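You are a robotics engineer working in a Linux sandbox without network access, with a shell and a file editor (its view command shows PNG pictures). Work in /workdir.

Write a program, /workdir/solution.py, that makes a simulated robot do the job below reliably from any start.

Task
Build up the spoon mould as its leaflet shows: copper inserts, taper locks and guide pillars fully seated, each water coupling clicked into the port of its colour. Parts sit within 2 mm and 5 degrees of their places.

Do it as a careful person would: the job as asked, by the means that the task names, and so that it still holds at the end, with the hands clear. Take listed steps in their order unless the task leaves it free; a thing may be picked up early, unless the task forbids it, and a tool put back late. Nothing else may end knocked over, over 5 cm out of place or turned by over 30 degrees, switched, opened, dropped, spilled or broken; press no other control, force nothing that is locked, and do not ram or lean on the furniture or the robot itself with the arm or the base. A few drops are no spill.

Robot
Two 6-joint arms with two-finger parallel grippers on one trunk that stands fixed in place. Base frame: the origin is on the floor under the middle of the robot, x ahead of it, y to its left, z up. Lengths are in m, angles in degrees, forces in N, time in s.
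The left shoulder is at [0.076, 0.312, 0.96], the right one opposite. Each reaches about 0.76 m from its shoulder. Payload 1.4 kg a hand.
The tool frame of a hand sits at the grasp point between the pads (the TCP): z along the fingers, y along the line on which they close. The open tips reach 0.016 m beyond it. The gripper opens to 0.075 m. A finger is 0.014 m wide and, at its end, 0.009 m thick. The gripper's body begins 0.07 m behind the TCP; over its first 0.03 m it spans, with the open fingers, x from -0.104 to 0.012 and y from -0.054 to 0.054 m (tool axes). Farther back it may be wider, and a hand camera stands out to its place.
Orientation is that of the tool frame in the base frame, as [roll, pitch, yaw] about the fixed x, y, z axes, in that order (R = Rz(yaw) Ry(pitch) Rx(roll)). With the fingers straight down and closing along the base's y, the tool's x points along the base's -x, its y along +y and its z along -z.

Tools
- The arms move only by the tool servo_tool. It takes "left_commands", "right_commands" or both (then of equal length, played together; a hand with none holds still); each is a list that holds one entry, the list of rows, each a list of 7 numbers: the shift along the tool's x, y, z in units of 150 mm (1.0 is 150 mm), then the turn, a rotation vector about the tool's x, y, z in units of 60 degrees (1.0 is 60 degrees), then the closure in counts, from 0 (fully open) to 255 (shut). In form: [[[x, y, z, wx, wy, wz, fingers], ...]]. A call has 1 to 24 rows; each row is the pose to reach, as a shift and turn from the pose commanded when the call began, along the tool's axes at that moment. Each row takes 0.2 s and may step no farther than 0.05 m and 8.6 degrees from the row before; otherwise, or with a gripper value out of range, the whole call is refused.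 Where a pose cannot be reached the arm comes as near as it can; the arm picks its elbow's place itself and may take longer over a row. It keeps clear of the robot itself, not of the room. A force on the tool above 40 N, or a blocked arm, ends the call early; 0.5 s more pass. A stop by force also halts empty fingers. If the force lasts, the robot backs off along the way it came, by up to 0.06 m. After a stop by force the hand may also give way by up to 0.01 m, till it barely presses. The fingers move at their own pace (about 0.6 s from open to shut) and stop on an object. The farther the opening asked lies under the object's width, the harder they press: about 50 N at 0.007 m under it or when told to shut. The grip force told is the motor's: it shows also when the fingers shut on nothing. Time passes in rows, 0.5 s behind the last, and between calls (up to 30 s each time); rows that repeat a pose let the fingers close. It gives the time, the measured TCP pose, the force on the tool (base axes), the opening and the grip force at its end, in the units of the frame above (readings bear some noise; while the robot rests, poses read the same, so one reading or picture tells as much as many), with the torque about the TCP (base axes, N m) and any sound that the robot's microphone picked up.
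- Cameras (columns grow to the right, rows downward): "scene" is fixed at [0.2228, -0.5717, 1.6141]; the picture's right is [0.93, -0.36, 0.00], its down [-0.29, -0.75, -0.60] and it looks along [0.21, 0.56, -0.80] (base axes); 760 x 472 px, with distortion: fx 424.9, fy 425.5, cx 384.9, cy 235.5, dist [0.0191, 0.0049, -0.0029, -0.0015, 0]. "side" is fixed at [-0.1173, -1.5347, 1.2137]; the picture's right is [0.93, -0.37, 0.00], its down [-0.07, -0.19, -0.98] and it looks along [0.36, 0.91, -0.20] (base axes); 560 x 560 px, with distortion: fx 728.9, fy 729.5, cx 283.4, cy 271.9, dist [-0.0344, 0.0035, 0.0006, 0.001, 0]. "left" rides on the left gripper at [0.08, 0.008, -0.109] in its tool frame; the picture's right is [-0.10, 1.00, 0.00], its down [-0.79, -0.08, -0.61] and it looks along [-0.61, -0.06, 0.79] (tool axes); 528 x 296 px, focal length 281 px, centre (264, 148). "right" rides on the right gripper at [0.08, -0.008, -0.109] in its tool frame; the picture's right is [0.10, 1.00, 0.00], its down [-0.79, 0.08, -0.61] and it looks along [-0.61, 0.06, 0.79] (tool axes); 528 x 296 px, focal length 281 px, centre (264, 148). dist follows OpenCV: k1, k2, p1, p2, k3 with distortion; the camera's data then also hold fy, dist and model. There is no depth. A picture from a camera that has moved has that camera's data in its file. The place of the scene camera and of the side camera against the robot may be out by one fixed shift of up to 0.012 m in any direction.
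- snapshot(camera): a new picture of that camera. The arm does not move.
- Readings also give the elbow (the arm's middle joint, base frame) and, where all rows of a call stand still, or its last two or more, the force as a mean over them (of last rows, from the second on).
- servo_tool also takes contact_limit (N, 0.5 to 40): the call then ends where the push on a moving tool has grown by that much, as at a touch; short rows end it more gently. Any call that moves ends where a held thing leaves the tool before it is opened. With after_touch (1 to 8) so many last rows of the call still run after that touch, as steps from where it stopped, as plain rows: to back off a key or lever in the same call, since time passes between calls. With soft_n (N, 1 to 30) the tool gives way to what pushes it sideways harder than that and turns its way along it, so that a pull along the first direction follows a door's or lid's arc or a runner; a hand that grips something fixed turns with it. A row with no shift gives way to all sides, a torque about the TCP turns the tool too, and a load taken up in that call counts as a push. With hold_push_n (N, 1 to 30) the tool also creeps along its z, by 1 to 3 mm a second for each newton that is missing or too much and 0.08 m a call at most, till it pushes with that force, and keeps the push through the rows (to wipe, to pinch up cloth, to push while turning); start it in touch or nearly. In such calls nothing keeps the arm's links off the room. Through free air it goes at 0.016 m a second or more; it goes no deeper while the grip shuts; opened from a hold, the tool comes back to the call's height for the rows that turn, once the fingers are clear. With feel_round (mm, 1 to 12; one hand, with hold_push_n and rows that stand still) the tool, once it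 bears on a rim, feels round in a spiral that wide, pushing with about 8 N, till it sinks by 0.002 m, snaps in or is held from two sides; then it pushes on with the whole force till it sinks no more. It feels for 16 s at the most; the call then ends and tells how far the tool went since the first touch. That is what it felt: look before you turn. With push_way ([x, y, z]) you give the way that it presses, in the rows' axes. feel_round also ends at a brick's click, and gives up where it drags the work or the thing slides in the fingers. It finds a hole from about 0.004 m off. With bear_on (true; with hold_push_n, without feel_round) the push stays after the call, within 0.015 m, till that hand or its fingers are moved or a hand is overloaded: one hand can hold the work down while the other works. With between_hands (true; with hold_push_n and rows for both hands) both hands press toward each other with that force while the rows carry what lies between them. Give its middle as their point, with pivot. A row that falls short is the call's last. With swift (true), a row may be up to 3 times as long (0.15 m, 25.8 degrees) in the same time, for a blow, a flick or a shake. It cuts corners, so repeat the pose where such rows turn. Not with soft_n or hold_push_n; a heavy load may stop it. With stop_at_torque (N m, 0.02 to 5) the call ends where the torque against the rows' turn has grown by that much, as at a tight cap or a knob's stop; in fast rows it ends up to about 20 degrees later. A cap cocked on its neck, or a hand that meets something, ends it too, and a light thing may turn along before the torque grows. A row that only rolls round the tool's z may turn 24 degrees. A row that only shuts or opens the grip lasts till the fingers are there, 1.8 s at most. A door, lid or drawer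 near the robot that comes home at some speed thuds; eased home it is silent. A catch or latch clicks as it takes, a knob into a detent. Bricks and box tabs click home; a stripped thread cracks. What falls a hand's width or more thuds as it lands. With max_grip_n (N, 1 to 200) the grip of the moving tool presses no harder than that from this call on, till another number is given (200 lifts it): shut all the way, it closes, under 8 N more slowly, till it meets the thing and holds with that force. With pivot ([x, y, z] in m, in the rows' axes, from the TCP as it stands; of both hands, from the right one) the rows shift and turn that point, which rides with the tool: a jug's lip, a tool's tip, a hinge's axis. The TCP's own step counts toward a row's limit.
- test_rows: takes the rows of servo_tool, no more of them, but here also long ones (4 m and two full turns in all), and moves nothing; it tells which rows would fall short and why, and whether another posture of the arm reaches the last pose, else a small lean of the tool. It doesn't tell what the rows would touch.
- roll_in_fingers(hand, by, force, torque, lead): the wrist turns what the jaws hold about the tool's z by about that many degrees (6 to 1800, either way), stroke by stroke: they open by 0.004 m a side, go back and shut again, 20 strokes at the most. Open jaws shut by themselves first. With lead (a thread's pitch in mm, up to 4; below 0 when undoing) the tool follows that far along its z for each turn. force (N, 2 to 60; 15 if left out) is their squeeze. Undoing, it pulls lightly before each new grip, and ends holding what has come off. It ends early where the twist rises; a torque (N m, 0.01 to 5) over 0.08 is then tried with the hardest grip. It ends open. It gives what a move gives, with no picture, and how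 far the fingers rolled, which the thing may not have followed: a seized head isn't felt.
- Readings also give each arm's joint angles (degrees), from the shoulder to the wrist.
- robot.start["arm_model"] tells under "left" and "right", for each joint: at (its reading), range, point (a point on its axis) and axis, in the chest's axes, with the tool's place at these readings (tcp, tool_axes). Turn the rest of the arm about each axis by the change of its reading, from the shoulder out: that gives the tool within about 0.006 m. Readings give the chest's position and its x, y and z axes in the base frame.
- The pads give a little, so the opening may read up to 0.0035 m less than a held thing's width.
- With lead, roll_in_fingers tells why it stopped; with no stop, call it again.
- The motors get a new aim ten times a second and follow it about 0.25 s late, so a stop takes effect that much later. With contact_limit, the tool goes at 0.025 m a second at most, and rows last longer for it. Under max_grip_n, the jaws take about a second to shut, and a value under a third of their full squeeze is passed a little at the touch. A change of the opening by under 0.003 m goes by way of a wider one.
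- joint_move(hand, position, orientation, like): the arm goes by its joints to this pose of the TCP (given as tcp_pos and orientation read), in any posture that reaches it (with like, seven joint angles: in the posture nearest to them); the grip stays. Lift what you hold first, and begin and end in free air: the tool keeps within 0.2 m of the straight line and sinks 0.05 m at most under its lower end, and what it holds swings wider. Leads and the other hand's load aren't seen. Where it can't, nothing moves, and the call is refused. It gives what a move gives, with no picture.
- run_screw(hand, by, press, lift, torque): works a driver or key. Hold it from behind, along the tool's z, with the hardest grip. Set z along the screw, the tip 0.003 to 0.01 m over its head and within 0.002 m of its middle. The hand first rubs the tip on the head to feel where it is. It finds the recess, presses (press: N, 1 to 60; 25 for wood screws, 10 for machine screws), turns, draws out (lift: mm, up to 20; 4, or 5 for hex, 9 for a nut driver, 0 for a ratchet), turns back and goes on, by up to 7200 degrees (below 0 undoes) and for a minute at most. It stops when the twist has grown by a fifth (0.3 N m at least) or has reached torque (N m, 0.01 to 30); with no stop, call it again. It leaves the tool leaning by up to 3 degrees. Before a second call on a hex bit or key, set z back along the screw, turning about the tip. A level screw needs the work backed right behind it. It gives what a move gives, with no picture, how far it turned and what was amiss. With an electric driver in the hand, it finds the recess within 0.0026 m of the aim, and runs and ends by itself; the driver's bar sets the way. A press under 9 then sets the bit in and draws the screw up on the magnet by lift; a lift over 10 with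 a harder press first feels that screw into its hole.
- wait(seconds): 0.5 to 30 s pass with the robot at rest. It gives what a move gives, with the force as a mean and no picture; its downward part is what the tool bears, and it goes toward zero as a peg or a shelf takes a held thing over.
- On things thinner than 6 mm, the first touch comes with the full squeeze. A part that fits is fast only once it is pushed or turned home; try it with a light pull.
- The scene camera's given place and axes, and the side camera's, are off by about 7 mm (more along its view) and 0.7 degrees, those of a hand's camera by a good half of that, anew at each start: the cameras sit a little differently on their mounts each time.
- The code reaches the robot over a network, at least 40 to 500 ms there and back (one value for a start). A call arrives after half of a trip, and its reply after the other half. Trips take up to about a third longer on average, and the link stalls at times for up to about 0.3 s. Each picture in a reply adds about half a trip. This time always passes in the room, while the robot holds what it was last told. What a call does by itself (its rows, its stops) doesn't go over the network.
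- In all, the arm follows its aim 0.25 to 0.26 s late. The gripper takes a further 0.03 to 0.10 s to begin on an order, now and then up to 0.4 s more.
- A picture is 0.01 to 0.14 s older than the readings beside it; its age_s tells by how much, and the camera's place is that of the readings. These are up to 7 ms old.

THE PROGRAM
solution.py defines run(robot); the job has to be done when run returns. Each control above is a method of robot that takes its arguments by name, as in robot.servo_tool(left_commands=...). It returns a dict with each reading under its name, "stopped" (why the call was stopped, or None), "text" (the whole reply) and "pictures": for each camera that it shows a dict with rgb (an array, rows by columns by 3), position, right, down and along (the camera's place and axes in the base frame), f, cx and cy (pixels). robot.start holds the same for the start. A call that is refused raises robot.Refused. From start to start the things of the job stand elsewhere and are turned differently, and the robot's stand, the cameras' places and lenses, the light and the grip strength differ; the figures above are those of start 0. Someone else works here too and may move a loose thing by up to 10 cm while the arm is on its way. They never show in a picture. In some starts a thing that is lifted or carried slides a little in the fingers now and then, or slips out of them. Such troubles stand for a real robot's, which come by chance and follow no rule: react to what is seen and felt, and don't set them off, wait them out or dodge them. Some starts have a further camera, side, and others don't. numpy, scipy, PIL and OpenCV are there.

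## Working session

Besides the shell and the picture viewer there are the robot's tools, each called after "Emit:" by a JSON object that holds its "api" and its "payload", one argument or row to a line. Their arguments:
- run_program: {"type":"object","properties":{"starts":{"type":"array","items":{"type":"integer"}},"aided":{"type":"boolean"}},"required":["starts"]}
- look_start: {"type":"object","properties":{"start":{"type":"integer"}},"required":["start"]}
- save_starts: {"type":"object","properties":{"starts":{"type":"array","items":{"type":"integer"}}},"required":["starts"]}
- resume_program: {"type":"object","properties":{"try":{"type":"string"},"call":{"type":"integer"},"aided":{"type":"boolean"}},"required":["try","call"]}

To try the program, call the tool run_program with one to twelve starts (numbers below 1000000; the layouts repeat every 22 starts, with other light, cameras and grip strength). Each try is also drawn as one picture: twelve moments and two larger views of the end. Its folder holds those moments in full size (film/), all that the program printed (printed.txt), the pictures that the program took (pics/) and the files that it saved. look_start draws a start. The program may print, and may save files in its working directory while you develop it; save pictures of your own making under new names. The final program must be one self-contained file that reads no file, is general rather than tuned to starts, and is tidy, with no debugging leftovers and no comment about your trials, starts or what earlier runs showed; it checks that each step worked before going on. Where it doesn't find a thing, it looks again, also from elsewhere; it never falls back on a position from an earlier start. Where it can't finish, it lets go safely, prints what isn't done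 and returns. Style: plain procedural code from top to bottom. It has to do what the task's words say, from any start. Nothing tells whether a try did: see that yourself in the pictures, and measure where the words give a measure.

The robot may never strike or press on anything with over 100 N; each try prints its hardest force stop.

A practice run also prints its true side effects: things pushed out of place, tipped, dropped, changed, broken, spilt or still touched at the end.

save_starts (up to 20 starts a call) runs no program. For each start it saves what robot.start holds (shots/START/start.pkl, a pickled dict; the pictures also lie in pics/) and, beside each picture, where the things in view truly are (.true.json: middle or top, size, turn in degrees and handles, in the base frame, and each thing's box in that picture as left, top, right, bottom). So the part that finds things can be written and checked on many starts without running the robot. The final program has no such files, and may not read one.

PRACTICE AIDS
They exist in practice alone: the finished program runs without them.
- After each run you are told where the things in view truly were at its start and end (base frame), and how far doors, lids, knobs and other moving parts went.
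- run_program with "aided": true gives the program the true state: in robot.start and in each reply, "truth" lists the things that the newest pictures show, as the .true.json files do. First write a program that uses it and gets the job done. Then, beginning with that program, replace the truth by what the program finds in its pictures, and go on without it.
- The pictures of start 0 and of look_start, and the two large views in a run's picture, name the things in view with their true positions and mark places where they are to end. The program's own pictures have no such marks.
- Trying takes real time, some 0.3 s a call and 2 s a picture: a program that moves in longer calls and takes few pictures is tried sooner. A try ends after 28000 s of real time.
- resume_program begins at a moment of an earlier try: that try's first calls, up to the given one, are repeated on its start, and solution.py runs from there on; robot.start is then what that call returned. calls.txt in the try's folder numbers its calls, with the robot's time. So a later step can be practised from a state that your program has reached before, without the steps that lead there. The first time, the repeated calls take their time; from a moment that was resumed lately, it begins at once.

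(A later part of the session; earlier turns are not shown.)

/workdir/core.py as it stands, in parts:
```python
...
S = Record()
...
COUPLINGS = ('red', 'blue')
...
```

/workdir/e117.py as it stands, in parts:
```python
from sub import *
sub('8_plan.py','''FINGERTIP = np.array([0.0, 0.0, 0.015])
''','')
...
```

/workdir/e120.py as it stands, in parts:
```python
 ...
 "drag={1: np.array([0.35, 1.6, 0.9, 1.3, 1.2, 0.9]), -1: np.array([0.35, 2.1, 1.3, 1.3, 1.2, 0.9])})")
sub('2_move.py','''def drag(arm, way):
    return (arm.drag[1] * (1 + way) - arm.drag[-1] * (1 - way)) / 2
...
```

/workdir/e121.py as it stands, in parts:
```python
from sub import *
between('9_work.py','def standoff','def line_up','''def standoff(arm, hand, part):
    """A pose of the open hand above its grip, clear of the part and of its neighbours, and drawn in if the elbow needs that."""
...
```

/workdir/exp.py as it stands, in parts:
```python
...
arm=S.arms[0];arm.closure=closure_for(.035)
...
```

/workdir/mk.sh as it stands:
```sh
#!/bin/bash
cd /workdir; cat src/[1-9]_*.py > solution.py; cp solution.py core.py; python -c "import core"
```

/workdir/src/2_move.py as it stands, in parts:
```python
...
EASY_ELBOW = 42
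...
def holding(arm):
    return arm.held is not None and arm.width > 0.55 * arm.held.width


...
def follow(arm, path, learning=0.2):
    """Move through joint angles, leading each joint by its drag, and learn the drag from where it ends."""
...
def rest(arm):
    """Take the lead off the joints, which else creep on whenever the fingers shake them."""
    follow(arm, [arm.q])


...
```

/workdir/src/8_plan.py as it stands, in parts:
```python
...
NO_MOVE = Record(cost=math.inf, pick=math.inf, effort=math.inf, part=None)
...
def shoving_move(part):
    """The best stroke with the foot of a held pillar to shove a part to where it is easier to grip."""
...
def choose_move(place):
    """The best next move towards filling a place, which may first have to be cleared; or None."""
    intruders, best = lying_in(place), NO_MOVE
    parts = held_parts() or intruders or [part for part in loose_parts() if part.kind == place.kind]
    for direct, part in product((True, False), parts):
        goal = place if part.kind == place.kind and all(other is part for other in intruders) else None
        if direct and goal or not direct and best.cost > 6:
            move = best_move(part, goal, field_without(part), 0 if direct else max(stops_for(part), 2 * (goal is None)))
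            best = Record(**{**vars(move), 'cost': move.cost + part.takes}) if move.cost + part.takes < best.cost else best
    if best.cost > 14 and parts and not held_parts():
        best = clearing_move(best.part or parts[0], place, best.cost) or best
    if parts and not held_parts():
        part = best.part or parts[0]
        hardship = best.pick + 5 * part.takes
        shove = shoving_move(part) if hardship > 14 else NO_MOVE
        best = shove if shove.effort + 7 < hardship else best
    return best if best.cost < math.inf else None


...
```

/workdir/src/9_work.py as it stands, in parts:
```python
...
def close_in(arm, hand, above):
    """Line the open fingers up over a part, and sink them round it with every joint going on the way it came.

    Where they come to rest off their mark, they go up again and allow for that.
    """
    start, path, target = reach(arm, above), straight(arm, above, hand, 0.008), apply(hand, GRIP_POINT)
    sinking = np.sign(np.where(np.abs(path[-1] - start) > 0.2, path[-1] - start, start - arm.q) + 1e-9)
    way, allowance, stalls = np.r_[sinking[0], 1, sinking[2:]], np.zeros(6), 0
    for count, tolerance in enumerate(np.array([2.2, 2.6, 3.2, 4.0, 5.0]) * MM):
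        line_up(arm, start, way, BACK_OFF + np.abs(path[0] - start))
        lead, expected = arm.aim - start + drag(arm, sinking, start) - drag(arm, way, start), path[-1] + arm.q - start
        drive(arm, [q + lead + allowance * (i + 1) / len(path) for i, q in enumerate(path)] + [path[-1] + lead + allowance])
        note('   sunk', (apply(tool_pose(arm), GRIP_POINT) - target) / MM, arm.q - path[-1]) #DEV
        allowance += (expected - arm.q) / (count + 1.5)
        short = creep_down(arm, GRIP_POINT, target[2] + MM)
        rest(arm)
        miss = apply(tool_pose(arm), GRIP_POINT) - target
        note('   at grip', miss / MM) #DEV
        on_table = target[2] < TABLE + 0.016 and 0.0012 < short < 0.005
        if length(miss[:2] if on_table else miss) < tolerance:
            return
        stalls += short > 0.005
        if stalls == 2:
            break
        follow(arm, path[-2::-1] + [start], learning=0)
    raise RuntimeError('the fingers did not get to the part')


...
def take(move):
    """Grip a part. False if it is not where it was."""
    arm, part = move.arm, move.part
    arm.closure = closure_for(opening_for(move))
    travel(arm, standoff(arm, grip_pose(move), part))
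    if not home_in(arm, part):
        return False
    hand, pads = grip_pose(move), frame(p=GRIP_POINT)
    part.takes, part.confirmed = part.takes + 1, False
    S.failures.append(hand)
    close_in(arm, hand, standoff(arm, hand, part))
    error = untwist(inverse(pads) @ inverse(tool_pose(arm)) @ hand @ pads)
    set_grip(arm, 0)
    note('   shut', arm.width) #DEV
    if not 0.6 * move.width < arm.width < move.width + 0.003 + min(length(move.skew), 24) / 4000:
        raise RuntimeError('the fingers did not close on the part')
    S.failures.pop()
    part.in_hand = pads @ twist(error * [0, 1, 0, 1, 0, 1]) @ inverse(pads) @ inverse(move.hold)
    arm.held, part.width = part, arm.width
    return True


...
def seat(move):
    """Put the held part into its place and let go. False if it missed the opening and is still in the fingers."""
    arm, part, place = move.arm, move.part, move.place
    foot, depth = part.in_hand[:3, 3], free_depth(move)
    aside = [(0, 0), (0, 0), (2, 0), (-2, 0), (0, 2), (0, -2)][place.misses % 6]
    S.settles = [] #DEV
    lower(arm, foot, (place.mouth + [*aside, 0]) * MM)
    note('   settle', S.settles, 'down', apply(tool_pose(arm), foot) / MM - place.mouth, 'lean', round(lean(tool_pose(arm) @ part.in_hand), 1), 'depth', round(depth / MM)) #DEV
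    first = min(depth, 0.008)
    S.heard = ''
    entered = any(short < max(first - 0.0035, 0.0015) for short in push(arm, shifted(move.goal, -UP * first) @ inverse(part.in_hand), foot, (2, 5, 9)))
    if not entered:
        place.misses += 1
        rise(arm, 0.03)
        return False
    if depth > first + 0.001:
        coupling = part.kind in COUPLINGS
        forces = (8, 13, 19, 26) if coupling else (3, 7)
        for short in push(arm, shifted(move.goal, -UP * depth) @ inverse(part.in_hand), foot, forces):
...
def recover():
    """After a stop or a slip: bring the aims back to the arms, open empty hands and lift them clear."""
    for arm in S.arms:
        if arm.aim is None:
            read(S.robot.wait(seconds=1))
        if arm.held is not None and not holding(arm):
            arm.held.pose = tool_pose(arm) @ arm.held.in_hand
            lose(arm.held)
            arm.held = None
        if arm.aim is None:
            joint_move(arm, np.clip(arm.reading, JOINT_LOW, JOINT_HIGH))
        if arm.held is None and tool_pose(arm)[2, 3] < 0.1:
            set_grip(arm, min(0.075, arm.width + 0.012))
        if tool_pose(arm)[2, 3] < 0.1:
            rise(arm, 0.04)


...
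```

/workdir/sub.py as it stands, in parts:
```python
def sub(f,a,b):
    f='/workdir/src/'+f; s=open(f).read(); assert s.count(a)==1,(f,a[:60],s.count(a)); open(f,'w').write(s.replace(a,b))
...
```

Emit:
{"api": "resume_program", "payload": {
  "try": "047_start260",
  "call": 1
}}

```text
start 260: the program ran to its end; ended at 224 s after 109 calls; force stops 0; side effects: none; picture: runs/051_start260/film.png
truly, at the start (base frame, m): cavity insert middle [0.484, 0.281, 0.752], turned -8.0 degrees; cavity insert middle [0.42, -0.006, 0.752], turned -53.0 degrees; cavity insert middle [0.409, -0.155, 0.752], turned -154.0 degrees; cavity insert middle [0.42, -0.085, 0.752], turned 6.0 degrees; guide pillar middle [0.526, -0.296, 0.778], turned -5.0 degrees; guide pillar middle [0.622, -0.138, 0.778], turned 171.0 degrees; guide pillar middle [0.691, 0.007, 0.778], turned -87.0 degrees; thick guide pillar middle [0.489, -0.216, 0.778], turned -76.0 degrees; taper lock middle [0.79, 0.302, 0.757], turned -151.0 degrees; taper lock middle [0.497, 0.344, 0.757], turned 39.0 degrees; blue water coupling middle [0.408, 0.285, 0.763], turned -110.0 degrees; red water coupling middle [0.476, 0.181, 0.763], turned 33.0 degrees; blue hose plug middle [0.396, -0.388, 0.747], turned 180.0 degrees; yellow hose plug middle [0.436, -0.388, 0.747], turned 180.0 degrees; blue hose plug middle [0.476, -0.388, 0.747], turned 180.0 degrees; yellow hose plug middle [0.516, -0.388, 0.747], turned 180.0 degrees
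truly, at the end (base frame, m): cavity insert middle [0.484, 0.281, 0.752], turned -8.0 degrees; cavity insert middle [0.42, -0.006, 0.752], turned -53.0 degrees; cavity insert middle [0.409, -0.155, 0.752], turned -154.0 degrees; cavity insert middle [0.42, -0.085, 0.752], turned 6.0 degrees; guide pillar middle [0.526, -0.296, 0.778], turned -5.0 degrees; guide pillar middle [0.622, -0.138, 0.778], turned 171.0 degrees; guide pillar middle [0.691, 0.007, 0.778], turned -87.0 degrees; thick guide pillar middle [0.489, -0.216, 0.778], turned -76.0 degrees; taper lock middle [0.79, 0.302, 0.757], turned -151.0 degrees; taper lock middle [0.497, 0.344, 0.757], turned 39.0 degrees; blue water coupling middle [0.408, 0.285, 0.763], turned -110.0 degrees; red water coupling middle [0.476, 0.181, 0.763], turned 33.0 degrees; mould leaflet middle [0.815, 0.049, 0.873], turned -90.0 degrees; blue hose plug middle [0.396, -0.388, 0.747], turned 180.0 degrees; yellow hose plug middle [0.436, -0.388, 0.747], turned 180.0 degrees; blue hose plug middle [0.476, -0.388, 0.747], turned 180.0 degrees

D [ 2.3 -1.2 -1.5] rest [0. 0. 0.] [0. 0. 0.] shut [ 0.4 -0.2 -1.4] [ 0.2  0.  -0.1]
END [t=224 real=185 cpu=2 m=97 v=0]
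```

```bash
cd /workdir && cat runs/051_start260/log.txt | tr -s ' '
```

```text
A [ 2. -1.7 0.4] rest [ 2.7 -1.3 8.6] [ 0.8 -2.6 0.7] shut [-0.1 0. -1.6] [0.1 0. 0.1]
A [ 1.3 -0.7 -0.1] rest [ 0.7 -0.3 4.4] [ 0. -0.5 0. ] shut [-0. 0. 0.1] [ 0. -0. 0.]
A [ 1.5 -0.8 0. ] rest [ 0.3 0. -5.3] [ 0.9 -1.1 1. ] shut [-0.7 0.2 -5.7] [ 0. 0.8 -0.2]
A [ 1.8 -1.2 0.8] rest [ 1. 0.2 -0.1] [ 0.7 -1.4 0.9] shut [-0.1 0.1 -0.5] [0. 0.1 0. ]
B [ 1.9 -1.4 -0.3] rest [ -0.4 0.3 -12.4] [ 0.9 -0.1 0.6] shut [-0.2 0.1 -1.7] [ 0. 0.2 -0.1]
B [ 1.9 -1.6 0.2] rest [ 0.5 -0.2 -6.1] [ 0.9 -1. 0.8] shut [-0.3 0.3 -3.7] [ 0.3 -0.1 0.3]
B [ 1.6 -1.3 1.1] rest [ -1.1 1.2 -13.9] [ 0.9 -0.3 1.3] shut [-0.1 0. -1.7] [-0. 0.4 -0.3]
B [ 2.3 -2.1 -0.7] rest [ 1.5 -0.7 3.4] [ 0.5 -1.3 0.3] shut [-0.6 0.3 -2. ] [-0.1 0.4 -0. ]
C [ 0.5 1. -0.3] rest [ 0.6 -0.3 -7.8] [ 1. -0.9 0.7] shut [ -1.6 0.8 -10.5] [ 0. 1.3 -0. ]
C [ 2. -2. -0.6] rest [ 0.5 -0.1 0.9] [ 0. 0. -0.2] shut [ 0.8 -0.4 3.6] [ 0.1 -0.7 0.2]
C [ 2. -2.2 -0.3] rest [ 0.8 -0.3 -6.2] [ 0.7 -0.2 0. ] shut [-1.1 0.5 -4.7] [-0.3 1.2 -0.4]
C [ 1.3 -0.3 0.5] rest [ 1. -0.5 1. ] [ 0.7 -1.5 0.7] shut [-0.8 0.4 -5.1] [-0.1 0.8 -0.1]
D [ 1.7 -1.1 0.1] rest [0. 0. 0.] [0. 0. 0.] shut [ 0.7 -0.4 0.8] [ 0.2 -0.4 0. ]
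D [ 2. -1.8 0. ] rest [0. 0. 0.] [0. 0. 0.] shut [ 1.1 -0.5 5.7] [ 0.1 -0.8 0. ]
D [ 1.3 -0.3 0.1] rest [0. 0. 0.] [0. 0. 0.] shut [ 0.7 -0. 2.8] [ 0. -0.3 -0.2]
D [ 2.3 -2.5 0.5] rest [0. 0. 0.] [0. 0. 0.] shut [ 1. -0.5 5.5] [ 0. -0.7 -0.1]
A [ 2. -2. -1.5] rest [ 0.5 -0.2 1. ] [ 0.2 -0.5 0.3] shut [-0.2 0.1 -0.8] [ 0. 0.1 -0. ]
A [ 1.2 -0.4 -2.3] rest [ 1. -0.5 3.2] [ 0. -0.4 0. ] shut [-0.1 -0.2 0. ] [0. 0. 0.]
A [ 2. -1.3 -2. ] rest [ 0.5 -0.2 1.5] [ 0. -0.2 0. ] shut [0. 0. 0.] [0. 0. 0.]
A [ 2.9 -3.4 -0.5] rest [ 1. -0.5 2.5] [ 0.2 -0.7 0.3] shut [-0. -0. -0.] [0. 0. 0.]
B [ 2.3 -1.4 -1.7] rest [ 0.8 -0.4 -1.7] [ 0.4 -0.3 0. ] shut [ 0.2 -0.1 0.4] [ 0.1 -0.3 0.2]
B [ 2. -1.8 -1.7] rest [ 0.2 -0. -0.6] [ 0.2 -0.4 0.3] shut [-0.2 0.1 -0.6] [0. 0.1 0. ]
B [ 1.8 -0.9 -1.5] rest [ 0.1 -0.1 0.4] [ 0. -0.1 0. ] shut [ 0.1 -0. 0.2] [ 0. -0. 0.]
B [ 2.1 -1.4 -1.6] rest [ 0.7 -0.3 -2.7] [ 0.5 -0.6 0.3] shut [-0.1 0.1 -0.5] [ 0. 0.1 -0. ]
C [ 1.7 -1. -1.6] rest [ 1.2 -0.5 1.5] [ 0.2 -0.5 -0. ] shut [ 0.2 -0.1 0.4] [ 0. -0.1 0. ]
C [ 1.6 -0.4 -2. ] rest [ 1.5 -0.7 1.8] [ 0.3 -0.6 0. ] shut [-0. -0. -0.9] [ 0. 0.2 -0.2]
C [ 2.2 -1. -1.2] rest [ 0.1 -0. -2.2] [ 0.2 0. -0. ] shut [ 0. -0. 0.] [ 0. 0. -0.]
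C [ 2.3 -1.1 -1.3] rest [ 1. -0.4 1.6] [ 0.3 -0.7 0.3] shut [0. 0. 0.] [0. 0. 0.]
D [ 1.4 -1.1 -1.9] rest [0. 0. 0.] [0. 0. 0.] shut [ 1.1 -0.5 2.7] [ 0.1 -0.4 0. ]
D [ 1.9 -1.6 -1.6] rest [0. 0. 0.] [0. 0. 0.] shut [ 0.5 -0.5 0.6] [ 0.1 -0.1 -0.2]
D [ 1.8 -1.5 -2. ] rest [0. 0. 0.] [0. 0. 0.] shut [0.9 0.4 0.8] [ 0. 0. -0.2]
D [ 2.3 -1.2 -1.5] rest [0. 0. 0.] [0. 0. 0.] shut [ 0.4 -0.2 -1.4] [ 0.2 0. -0.1]
END [t=224 real=185 cpu=2 m=97 v=0]
```

```bash
cd /workdir && sed -n 6,36p runs/050_start260/log.txt | tr -s ' '
```

```text
[-15.6 9. 40.9] [24.8 47.7 48.9 20.4 85.9 -3.1]
 lined [-0.2 0. 1.6] [ 0. 0.4 -1.4 1.4 -0.1 -0.2] [-1. 1. -1. -1. 1. -1.]
 sunk [-0.4 2. -3.1] [-0.2 0.4 -0.7 1.1 -0.2 -0.3]
 at grip [-0.2 1.8 -2.8]
 lined [-0.8 -0.8 2.3] [ 0.1 -0.1 -0.3 0.4 -0.1 -0.3] [-1. 1. -1. -1. 1. -1.]
 lined [-2.1 -0.3 -1.4] [ 0.1 -0.3 0.5 0.2 -0.2 -0.3] [-1. 1. -1. -1. 1. -1.]
 lined [-1.1 -0.7 0.4] [ 0. -0.2 0.4 -0.1 -0.3 -0.2] [-1. 1. -1. -1. 1. -1.]
 sunk [1.6 1.6 7.1] [-0.1 -0.4 -0.4 0. 0.1 -0.3]
 at grip [ 1.2 1.2 -6.2]
 lined [-1.3 -2.2 1.9] [ 0.2 -0.3 0.3 -0.2 0. -0.2] [-1. 1. -1. -1. 1. -1.]
 lined [-1.5 -1.3 -0.3] [ 0.2 -0.1 0.1 0.2 0.1 -0.1] [-1. 1. -1. -1. 1. -1.]
 lined [-1.2 1.8 -2.7] [-0.1 -0.1 0.4 0.3 -0.2 -0.2] [-1. 1. -1. -1. 1. -1.]
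 lined [0.7 0.3 2.5] [-0.1 -0.1 -0.2 -0.1 -0.3 -0.3] [-1. 1. -1. -1. 1. -1.]
 sunk [ 0.1 3.9 -1.5] [-0.3 -0.2 0.4 0.2 0. -0.3]
 at grip [0.9 3.3 1.1]
 lined [-1.4 -1.6 -0.1] [ 0.1 0. -0.2 0.3 -0.3 -0.3] [-1. 1. -1. -1. 1. -1.]
 lined [ 2.5 -2.4 5.2] [ 0.1 0.6 -1.6 0.3 0. -0.2] [-1. 1. -1. -1. 1. -1.]
 lined [-4. 0.2 -1.2] [ 0.1 -0.6 0.8 0.5 -0.2 -0.2] [-1. 1. -1. -1. 1. -1.]
 lined [-1.5 1.2 -2.6] [-0.2 -0.1 0.3 0.4 -0.5 -0.3] [-1. 1. -1. -1. 1. -1.]
 sunk [-0.2 4.5 -0.7] [-0.3 -0.1 -0.1 0.8 -0. -0.3]
 at grip [0.8 4. 2.3]
 lined [-3. -0.7 -0.3] [ 0.1 -0.6 0.9 -0. -0.2 -0.3] [-1. 1. -1. -1. 1. -1.]
 lined [ 0.4 -1.9 3.4] [ 0.1 0.1 -0.6 0.1 0. -0.1] [-1. 1. -1. -1. 1. -1.]
 lined [ 0. 1.5 -1.6] [-0.2 0. 0.1 0.2 -0.3 -0.5] [-1. 1. -1. -1. 1. -1.]
 sunk [1.4 3.7 1.7] [-0.3 -0.1 -0.2 0.3 -0.1 -0.5]
 at grip [ 0.8 3.9 -1.3]
DONE [25. 53.3 48. 15.6 86. -3. ] 62
[-15.6 9. 40.9] [24.8 47.7 48.9 20.4 85.9 -3.1]
 lined [0.5 3. 4. ] [-0.2 -0.1 -0.8 1. 0.3 -0.3] [ 1. 1. -1. -1. -1. -1.]
 lined [0.5 0.6 0.5] [-0.1 0.3 -0.8 0.7 -0. -0.2] [ 1. 1. -1. -1. -1. -1.]
 sunk [-1.8 0.4 -2.3] [ 0. 0.1 -0.2 0.9 -0.2 -0.3]
```

```bash
cd /workdir && mv exp.py exp_051.py && cat > e122.py <<'E'
from sub import *
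sub('9_work.py',"sinking = np.sign(np.where(np.abs(path[-1] - start) > 0.2, path[-1] - start, start - arm.q) + 1e-9)","sinking = np.where(path[-1] - start > [0, -0.2, 0, 0, 0, 0], 1, -1)")
sub('2_move.py','''    """Take the lead off the joints, which else creep on whenever the fingers shake them."""
    follow(arm, [arm.q])
''','''    """Take the lead off the joints, which else creep on whenever the fingers shake them. A straight arm is best left alone."""
    if arm.q[2] > EASY_ELBOW + 2:
        follow(arm, [arm.q])
''')
sub('9_work.py','''    arm.held, part.width = part, arm.width
    return True''','''    arm.held, part.width, S.heard = part, arm.width, ''
    return True''')
sub('9_work.py','''        if arm.held is not None and not holding(arm):
            arm.held.pose''','''        if arm.held is not None and (not holding(arm) or arm.held.kind in COUPLINGS and 'snap' in S.heard):
            arm.held.pose''')
sub('9_work.py',"    S.heard = ''\n    entered","    entered")
sub('8_plan.py','''        shove = shoving_move(part) if hardship > 14 else NO_MOVE
''','''        may_topple = part.shape.height > 0.04 and not part.fallen
        shove = shoving_move(part) if hardship > (28 if may_topple else 14) else NO_MOVE
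''')
E
python e122.py && ./mk.sh && cat src/9_look.py
```

```text
# ---------------------------------------------------------------- looking round

# Views of the first look round: target x and y (mm), distance, steepness and swing.
SURVEY = {'left': [(-20, 30, 0.40, 55, 0), (-130, 170, 0.36, 72, -25), (-60, 260, 0.34, 65, 15), (90, 220, 0.32, 58, 5),
                   (-130, -60, 0.36, 62, 0), (70, 0, 0.33, 50, -10), (110, 70, 0.26, 70, -20), (0, 60, 0.24, 30, 25), (-20, 100, 0.26, 38, -45)],
          'right': [(-20, -40, 0.40, 55, 0), (-130, -230, 0.36, 72, 25), (70, -260, 0.32, 58, -5), (-130, 0, 0.36, 62, 0),
                    (70, -80, 0.33, 50, 10), (110, -70, 0.26, 70, 20), (0, -60, 0.24, 30, -25), (-20, -150, 0.26, 38, 45)]}


def locate_mould():
    """The mould's pose in the base frame, or None. The arms make way for the fixed cameras if they have to."""
    pictures = S.robot.start['pictures']
    for x, y, z, heading in ((0.25, 0.42, 1.0, 0), (0.10, 0.52, 1.05, 60), (0.22, 0.22, 1.08, 0), (0.36, 0.40, 1.08, -10), (0.25, 0.42, 1.0, 0)):
        for name in ('scene', 'side', 'left', 'right'):
            pose = find_mould(make_view(pictures[name])) if name in pictures else None
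            if pose is not None:
                return pose
        for arm in S.arms:
            joint_move(arm, backward(arm.side, frame(hand_axes(heading * arm.side, 5), [x, y * arm.side, z])))
        pictures = {name: S.robot.snapshot(camera=name)['pictures'][name] for name in pictures}
    return None


def learn_from(view, doubts):
    """Place a view by the mould in it, and calibrate its arm by that."""
    arm = view.arm
    view.pose = tool_pose(arm, view.q) @ arm.mount
    cover_fingers(view, 4)
    view.placed = sight_mould(view, doubts)
    if view.placed:
        floor = np.diag(np.r_[np.radians([0.15] * 3), [0.0007] * 3] ** 2)
        scatter = np.linalg.inv(view.placed.information + np.eye(6)) + floor
        arm.sights.append(Record(q=view.q, pose=view.pose, weight=np.linalg.inv(np.linalg.cholesky(scatter))))
        calibrate(arm)


def go_to_view(arm, target, *how):
    """Take a hand to where it sees the target as `viewpoint` is asked to. False if there is no such place."""
    if other_arm(arm).held is None:
        park(other_arm(arm))
    M = viewpoint(arm, target, *how)
    if M is not None:
        arm.closure = 0
        travel(arm, M)
    return M is not None


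def survey(arm):
    """Look at the mould and the table from all round, and calibrate an arm by the mould."""
    views, measured = [], False
    for x, y, *how in SURVEY[arm.name]:
        if repeat(go_to_view, 2, arm, np.array([x * MM, y * MM, TABLE / 2]), *how):
            views.append(hand_view(arm, 0))
            measured = measured or measure_mount(arm, views)
            learn_from(views[-1], (8,) if len(arm.sights) < 2 else (0, 8))
    for view in views:
        if not view.placed:
            learn_from(view, (0, 3))
    arm.table = table_colour(views)
    for view in views:
        label(view)
    return views


def cover_hand(view, arm):
    """Take another arm's hand out of a view."""
    M, finger = tool_pose(arm), FINGER_POINTS + [0, arm.width / MM / 2, 0]
    for body in (finger, finger * [1, -1, 1], BODY_POINTS[BODY_POINTS[:, 0] <= 12], BODY_POINTS[BODY_POINTS[:, 0] > 12]):
        if apply(inverse(view.pose) @ M, body * MM)[:, 2].min() > 0.02:
            cover(view, apply(M, body * MM), 2)


def loose_parts():
    return [part for part in S.parts if part.pose is not None and not part.seated and part.in_hand is None]


def lose(part):
    part.last_spot, part.pose, part.in_hand, part.seated = part.pose[:3, 3], None, None, False


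def notice_gaps(view, without):
    """Count the parts as lost that this view should show and does not."""
    for part in loose_parts():
        (colour, probes), things = COLOURS[part.kind], scenery(part)
        shown = colours_at([view], apply(part.pose, np.array(probes) * MM), things)[0]
        if part is not without and UNSEEN not in shown and colour not in shown and length((part.pose - view.pose)[:3, 3]) < 0.45:
            found = fit([view], open_outline(part.shape, part.pose, things), part.pose, part.pose, [0.3, 0.3, 1, 0.003, 0.003, 0.002])
            note('   gap?', part.kind, part.pose[:2, 3] / MM, shown, round(found.share, 2), found.count) #DEV
            if found.share < 0.35 and found.count > 30:
                lose(part)


def placed_view(arm, subject=None):
    """A hand view that is put right by the mould in it, if enough of that shows. So is the arm's pose."""
    view = hand_view(arm)
    cover_hand(view, other_arm(arm))
    free = view.free.copy()
    if arm.held is not None:
        arm.held.pose = tool_pose(arm) @ arm.held.in_hand
    for part in S.parts:
        if part.pose is not None and not part.seated and apply(inverse(view.pose) @ part.pose, part.shape.points)[:, 2].min() > 0.02:
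            cover(view, apply(part.pose, part.shape.points), 3)
    view.placed = sight_mould(view, (0, 3))
    view.edges, view.sighted, view.state = edge_pixels(view, mould_outline, np.eye(4))[1], S.log[-1], pickle.dumps([(p.pose, p.seated, p.in_hand) for p in S.parts]) #DEV
    view.free = free
    if view.placed:
        arm.fix = view.pose @ inverse(tool_pose(arm) @ arm.mount) @ arm.fix
    label(view)
    notice_gaps(view, subject)
    return view


def look_at(target, distance, steepness, swings, subject=None, across=(0, 0, 0)):
    """Views of a spot by the nearer arm, or by the one that is at work if it is not much farther; else by the other."""
    for arm in sorted(S.arms, key=lambda one: length(shoulder_of(one) - target) + 0.15 * parked(one)):
        views = [placed_view(arm, subject) for swing in swings
                 if arm.held is None and repeat(go_to_view, 2, arm, target, distance, steepness, swing, None, across)]
        if views:
            break
    return views


def groove_depths(view, pose, things, way):
    """How far the brass narrows in the middle of one end of a coupling, for each flank in view (mm)."""
    side = rot_z(bearing(apply(inverse(pose), view.pose[:3, 3])) + 90)[:, 0]
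    brass = np.maximum(view.arm.table[1] - tints(view)[..., 1], 0)
    heights = 23 + way * np.array([11.5, 12.3, 13, 15.5, 16.5, 17.5, 19.7, 20.3, 21])
    depths = []
    for flank in (side, -side):
        points = apply(pose, (heights[:, None, None] * UP + np.arange(6.5, 1.9, -0.25)[:, None] * flank) * MM)
        if in_sight(view, points[:, 4:12].reshape(-1, 3), things).all():
            inward = np.maximum.accumulate(sample(brass, project(view, points)), 1)
            radii = 0.25 * np.clip(inward / max(np.median(inward[:, -1]), 0.2), 0, 1).sum(1).reshape(3, 3).mean(1)
            depths.append((radii[0] + radii[2]) / 2 - radii[1])
    return depths


def check_ends(part):
    """Look at a coupling from the side, and turn its pose round if the groove is at the other end."""
    evidence, things = 0.0, scenery(part)
    for swing in (-25, 25, 70):
        middle = frame(p=apply(part.pose, UP * part.shape.height / 2))
        for view in look_at(middle[:3, 3], 0.17, 15 + 0.6 * min(lean(part.pose), 180 - lean(part.pose)), [swing], part, part.pose[:3, 2]):
            moves = move_grid(view.pose, span(1.5, 0.75), span(1.5, 0.75), 0, 0, 0, 0)
            found = search([view], open_outline(part.shape, part.pose, things), part.pose, moves, middle, [2, 2, 2, 0.002, 0.002, 0.002], 2)
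            for way in (1, -1) if found.share > 0.5 else ():
                evidence += way * np.clip(np.array(groove_depths(view, found.pose, things, way)) - 0.3, -0.4, 0.4).sum()
            eye = apply(inverse(found.pose), view.pose[:3, 3]) - UP * 0.023; mark([view], part, found.pose) #DEV
            note(f'   ends v{len(S.views) - 1} share {found.share:.2f} d {length(eye):.2f} el {bearing([length(eye[:2]), eye[2]]):.0f}', [np.round(groove_depths(view, found.pose, things, way), 2).tolist() for way in (1, -1)], round(evidence, 2)) #DEV
        if abs(evidence) > 0.8:
            break
    if evidence < 0:
        part.pose = part.pose @ frame(rot_x(180), UP * part.shape.height)
        part.fallen = True


def lost_parts():
    return sorted((part for part in S.parts if part.pose is None), key=lambda part: part.searches)


def lost_like(kind):
    """The lost parts that look like this kind, and their kinds."""
    parts = [part for part in lost_parts() if part.kind.replace('thick', 'pillar') == kind.replace('thick', 'pillar')]
    return parts, sorted({part.kind for part in parts})


def claim(found):
    """Give a find's pose to a lost part of its kind, unless a known part is there."""
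    part = next((part for part in lost_parts() if part.kind == found.kind), None)
    if part is not None and clearance(found.spot[None], bodies(), floor=-1) > 0:
        part.pose, part.fallen, part.searches = found.pose, lean(found.pose) > 12, 0
        part.confirmed = part.last_spot is not None and length(found.pose[:3, 3] - part.last_spot) < 0.005
        note(f'   claim {found.kind} merit {found.merit:.2f} at', found.spot / MM, f'lean {lean(found.pose):.0f}', found.fits) #DEV
        if part.fallen and part.kind in COUPLINGS:
            check_ends(part)


def take_stock(views, cells):
    """Give the lost parts their poses where the views leave no doubt. Returns the doubtful finds, the best first."""
    doubts = []
    for fallen in (False, True):
        expect(views if lost_parts() else [])
        for kind in ('insert', 'lock', 'red', 'blue', 'pillar'):
            parts, kinds = lost_like(kind)
            for found in find_parts(views, kinds, fallen, len(parts), cells) if parts else []:
                note(f'   stock {found.kind} fallen={fallen} merit {found.merit:.2f} views {found.views} colour {found.colour:.2f} at', found.spot / MM, f'lean {lean(found.pose):.0f}', found.fits) #DEV
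                if not fallen and found.views > 1 and found.merit > (SURE if parts[0].last_spot is None else 0.75):
                    claim(found)
                elif found.merit > 0.43:
                    doubts.append(found)
    return sorted(doubts, key=lambda found: -found.merit)


def supple_share(views, found, things):
    """The share of a part's edges that show if each view may be a little off its place."""
    outline = open_outline(found.shape, found.pose, things)
    fits = [fit([view], outline, found.pose, view.pose, np.repeat([0.15 if view.placed else 0.5, 0.0005], 3), (4, 3, 2))
            for view in nearest_views(views, apply(found.pose, heart(found.kind)), things, 8)]
    return sum(one.share * one.count for one in fits) / max(sum(one.count for one in fits), 1)


def examine(views, doubt, cells):
    """The best reading of a doubtful find in these views; standing is likelier than lying."""
    things, kinds = scenery(), lost_like(doubt.kind)[1] or [doubt.kind]
    cells = cells[length((cells - doubt.spot)[:, :2]) < doubt.shape.height / 2 + 0.01]
    expect(views)
    again = fit_leaning(views, fit_part(views, doubt.kind, doubt.pose, things, True), things)
    fallen = [best_variant(views, kinds, again.pose, things, True)] + find_parts(views, kinds, True, 1, cells)
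    standing = find_parts(views, kinds, False, 1, cells)
    for found in standing:
        found.merit += 0.07
    found = best_of(standing + fallen)
    found.merit *= max(1, supple_share(views, found, things) / found.share) if found.merit > 0.3 else 1
    note(f'   examine {found.kind} merit {found.merit:.2f} views {found.views} colour {found.colour:.2f} at', found.spot / MM, f'lean {lean(found.pose):.0f}', found.fits) #DEV
    return found


def search_table(views):
    """Look until no part is lost, beginning round the spot where one was last, and asking less of a find as it goes on."""
    examined, visited, spots, cells = [], [], open_cells(0.04), open_cells(0.003)
    for turn_number in range(8):
        around = lost_parts()[0].last_spot
        near = cells[:, 2] == TABLE if around is None else length(cells[:, :2] - around[:2]) < 0.125 + 0.08 * turn_number
        looks = 0
        for doubt in take_stock(views, cells[near]) if views else []:
            known = any(length(doubt.spot - found.spot) < 0.015 and doubt.merit < found.merit + 0.1 for found in examined)
            if looks < 2 + len(lost_parts()) // 2 and lost_like(doubt.kind)[0] and not known:
                views, looks = views + look_at(doubt.spot, 0.2, 50, (-30, 30)), looks + 1
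                examined.append(examine(views, doubt, cells))
                if examined[-1].merit > 0.63:
                    claim(examined[-1])
        for found in sorted(examined, key=lambda found: -found.merit):
            if found.merit > 0.63 - 0.02 * turn_number:
                claim(found)
        if not lost_parts():
            return
        seen = sum(in_sight(view, spots + UP * 0.012, scenery()) * 1.0 for view in views) + np.zeros(len(spots))
        seen += sum(3 * (length(spots - spot) < 0.08) for spot in visited) + (0 if around is None else length(spots - around) / 0.06)
        visited.append(spots[seen.argmin()])
        views = views[-26:] + look_at(visited[-1], 0.34, 65, (-20, 20))
    for part in lost_parts():
        part.searches += 1
```

```bash
cd /workdir && ls exp.py survey_only 2>&1; cp -r src bak/src_run052
```

```text
ls: cannot access 'exp.py': No such file or directory
ls: cannot access 'survey_only': No such file or directory
```

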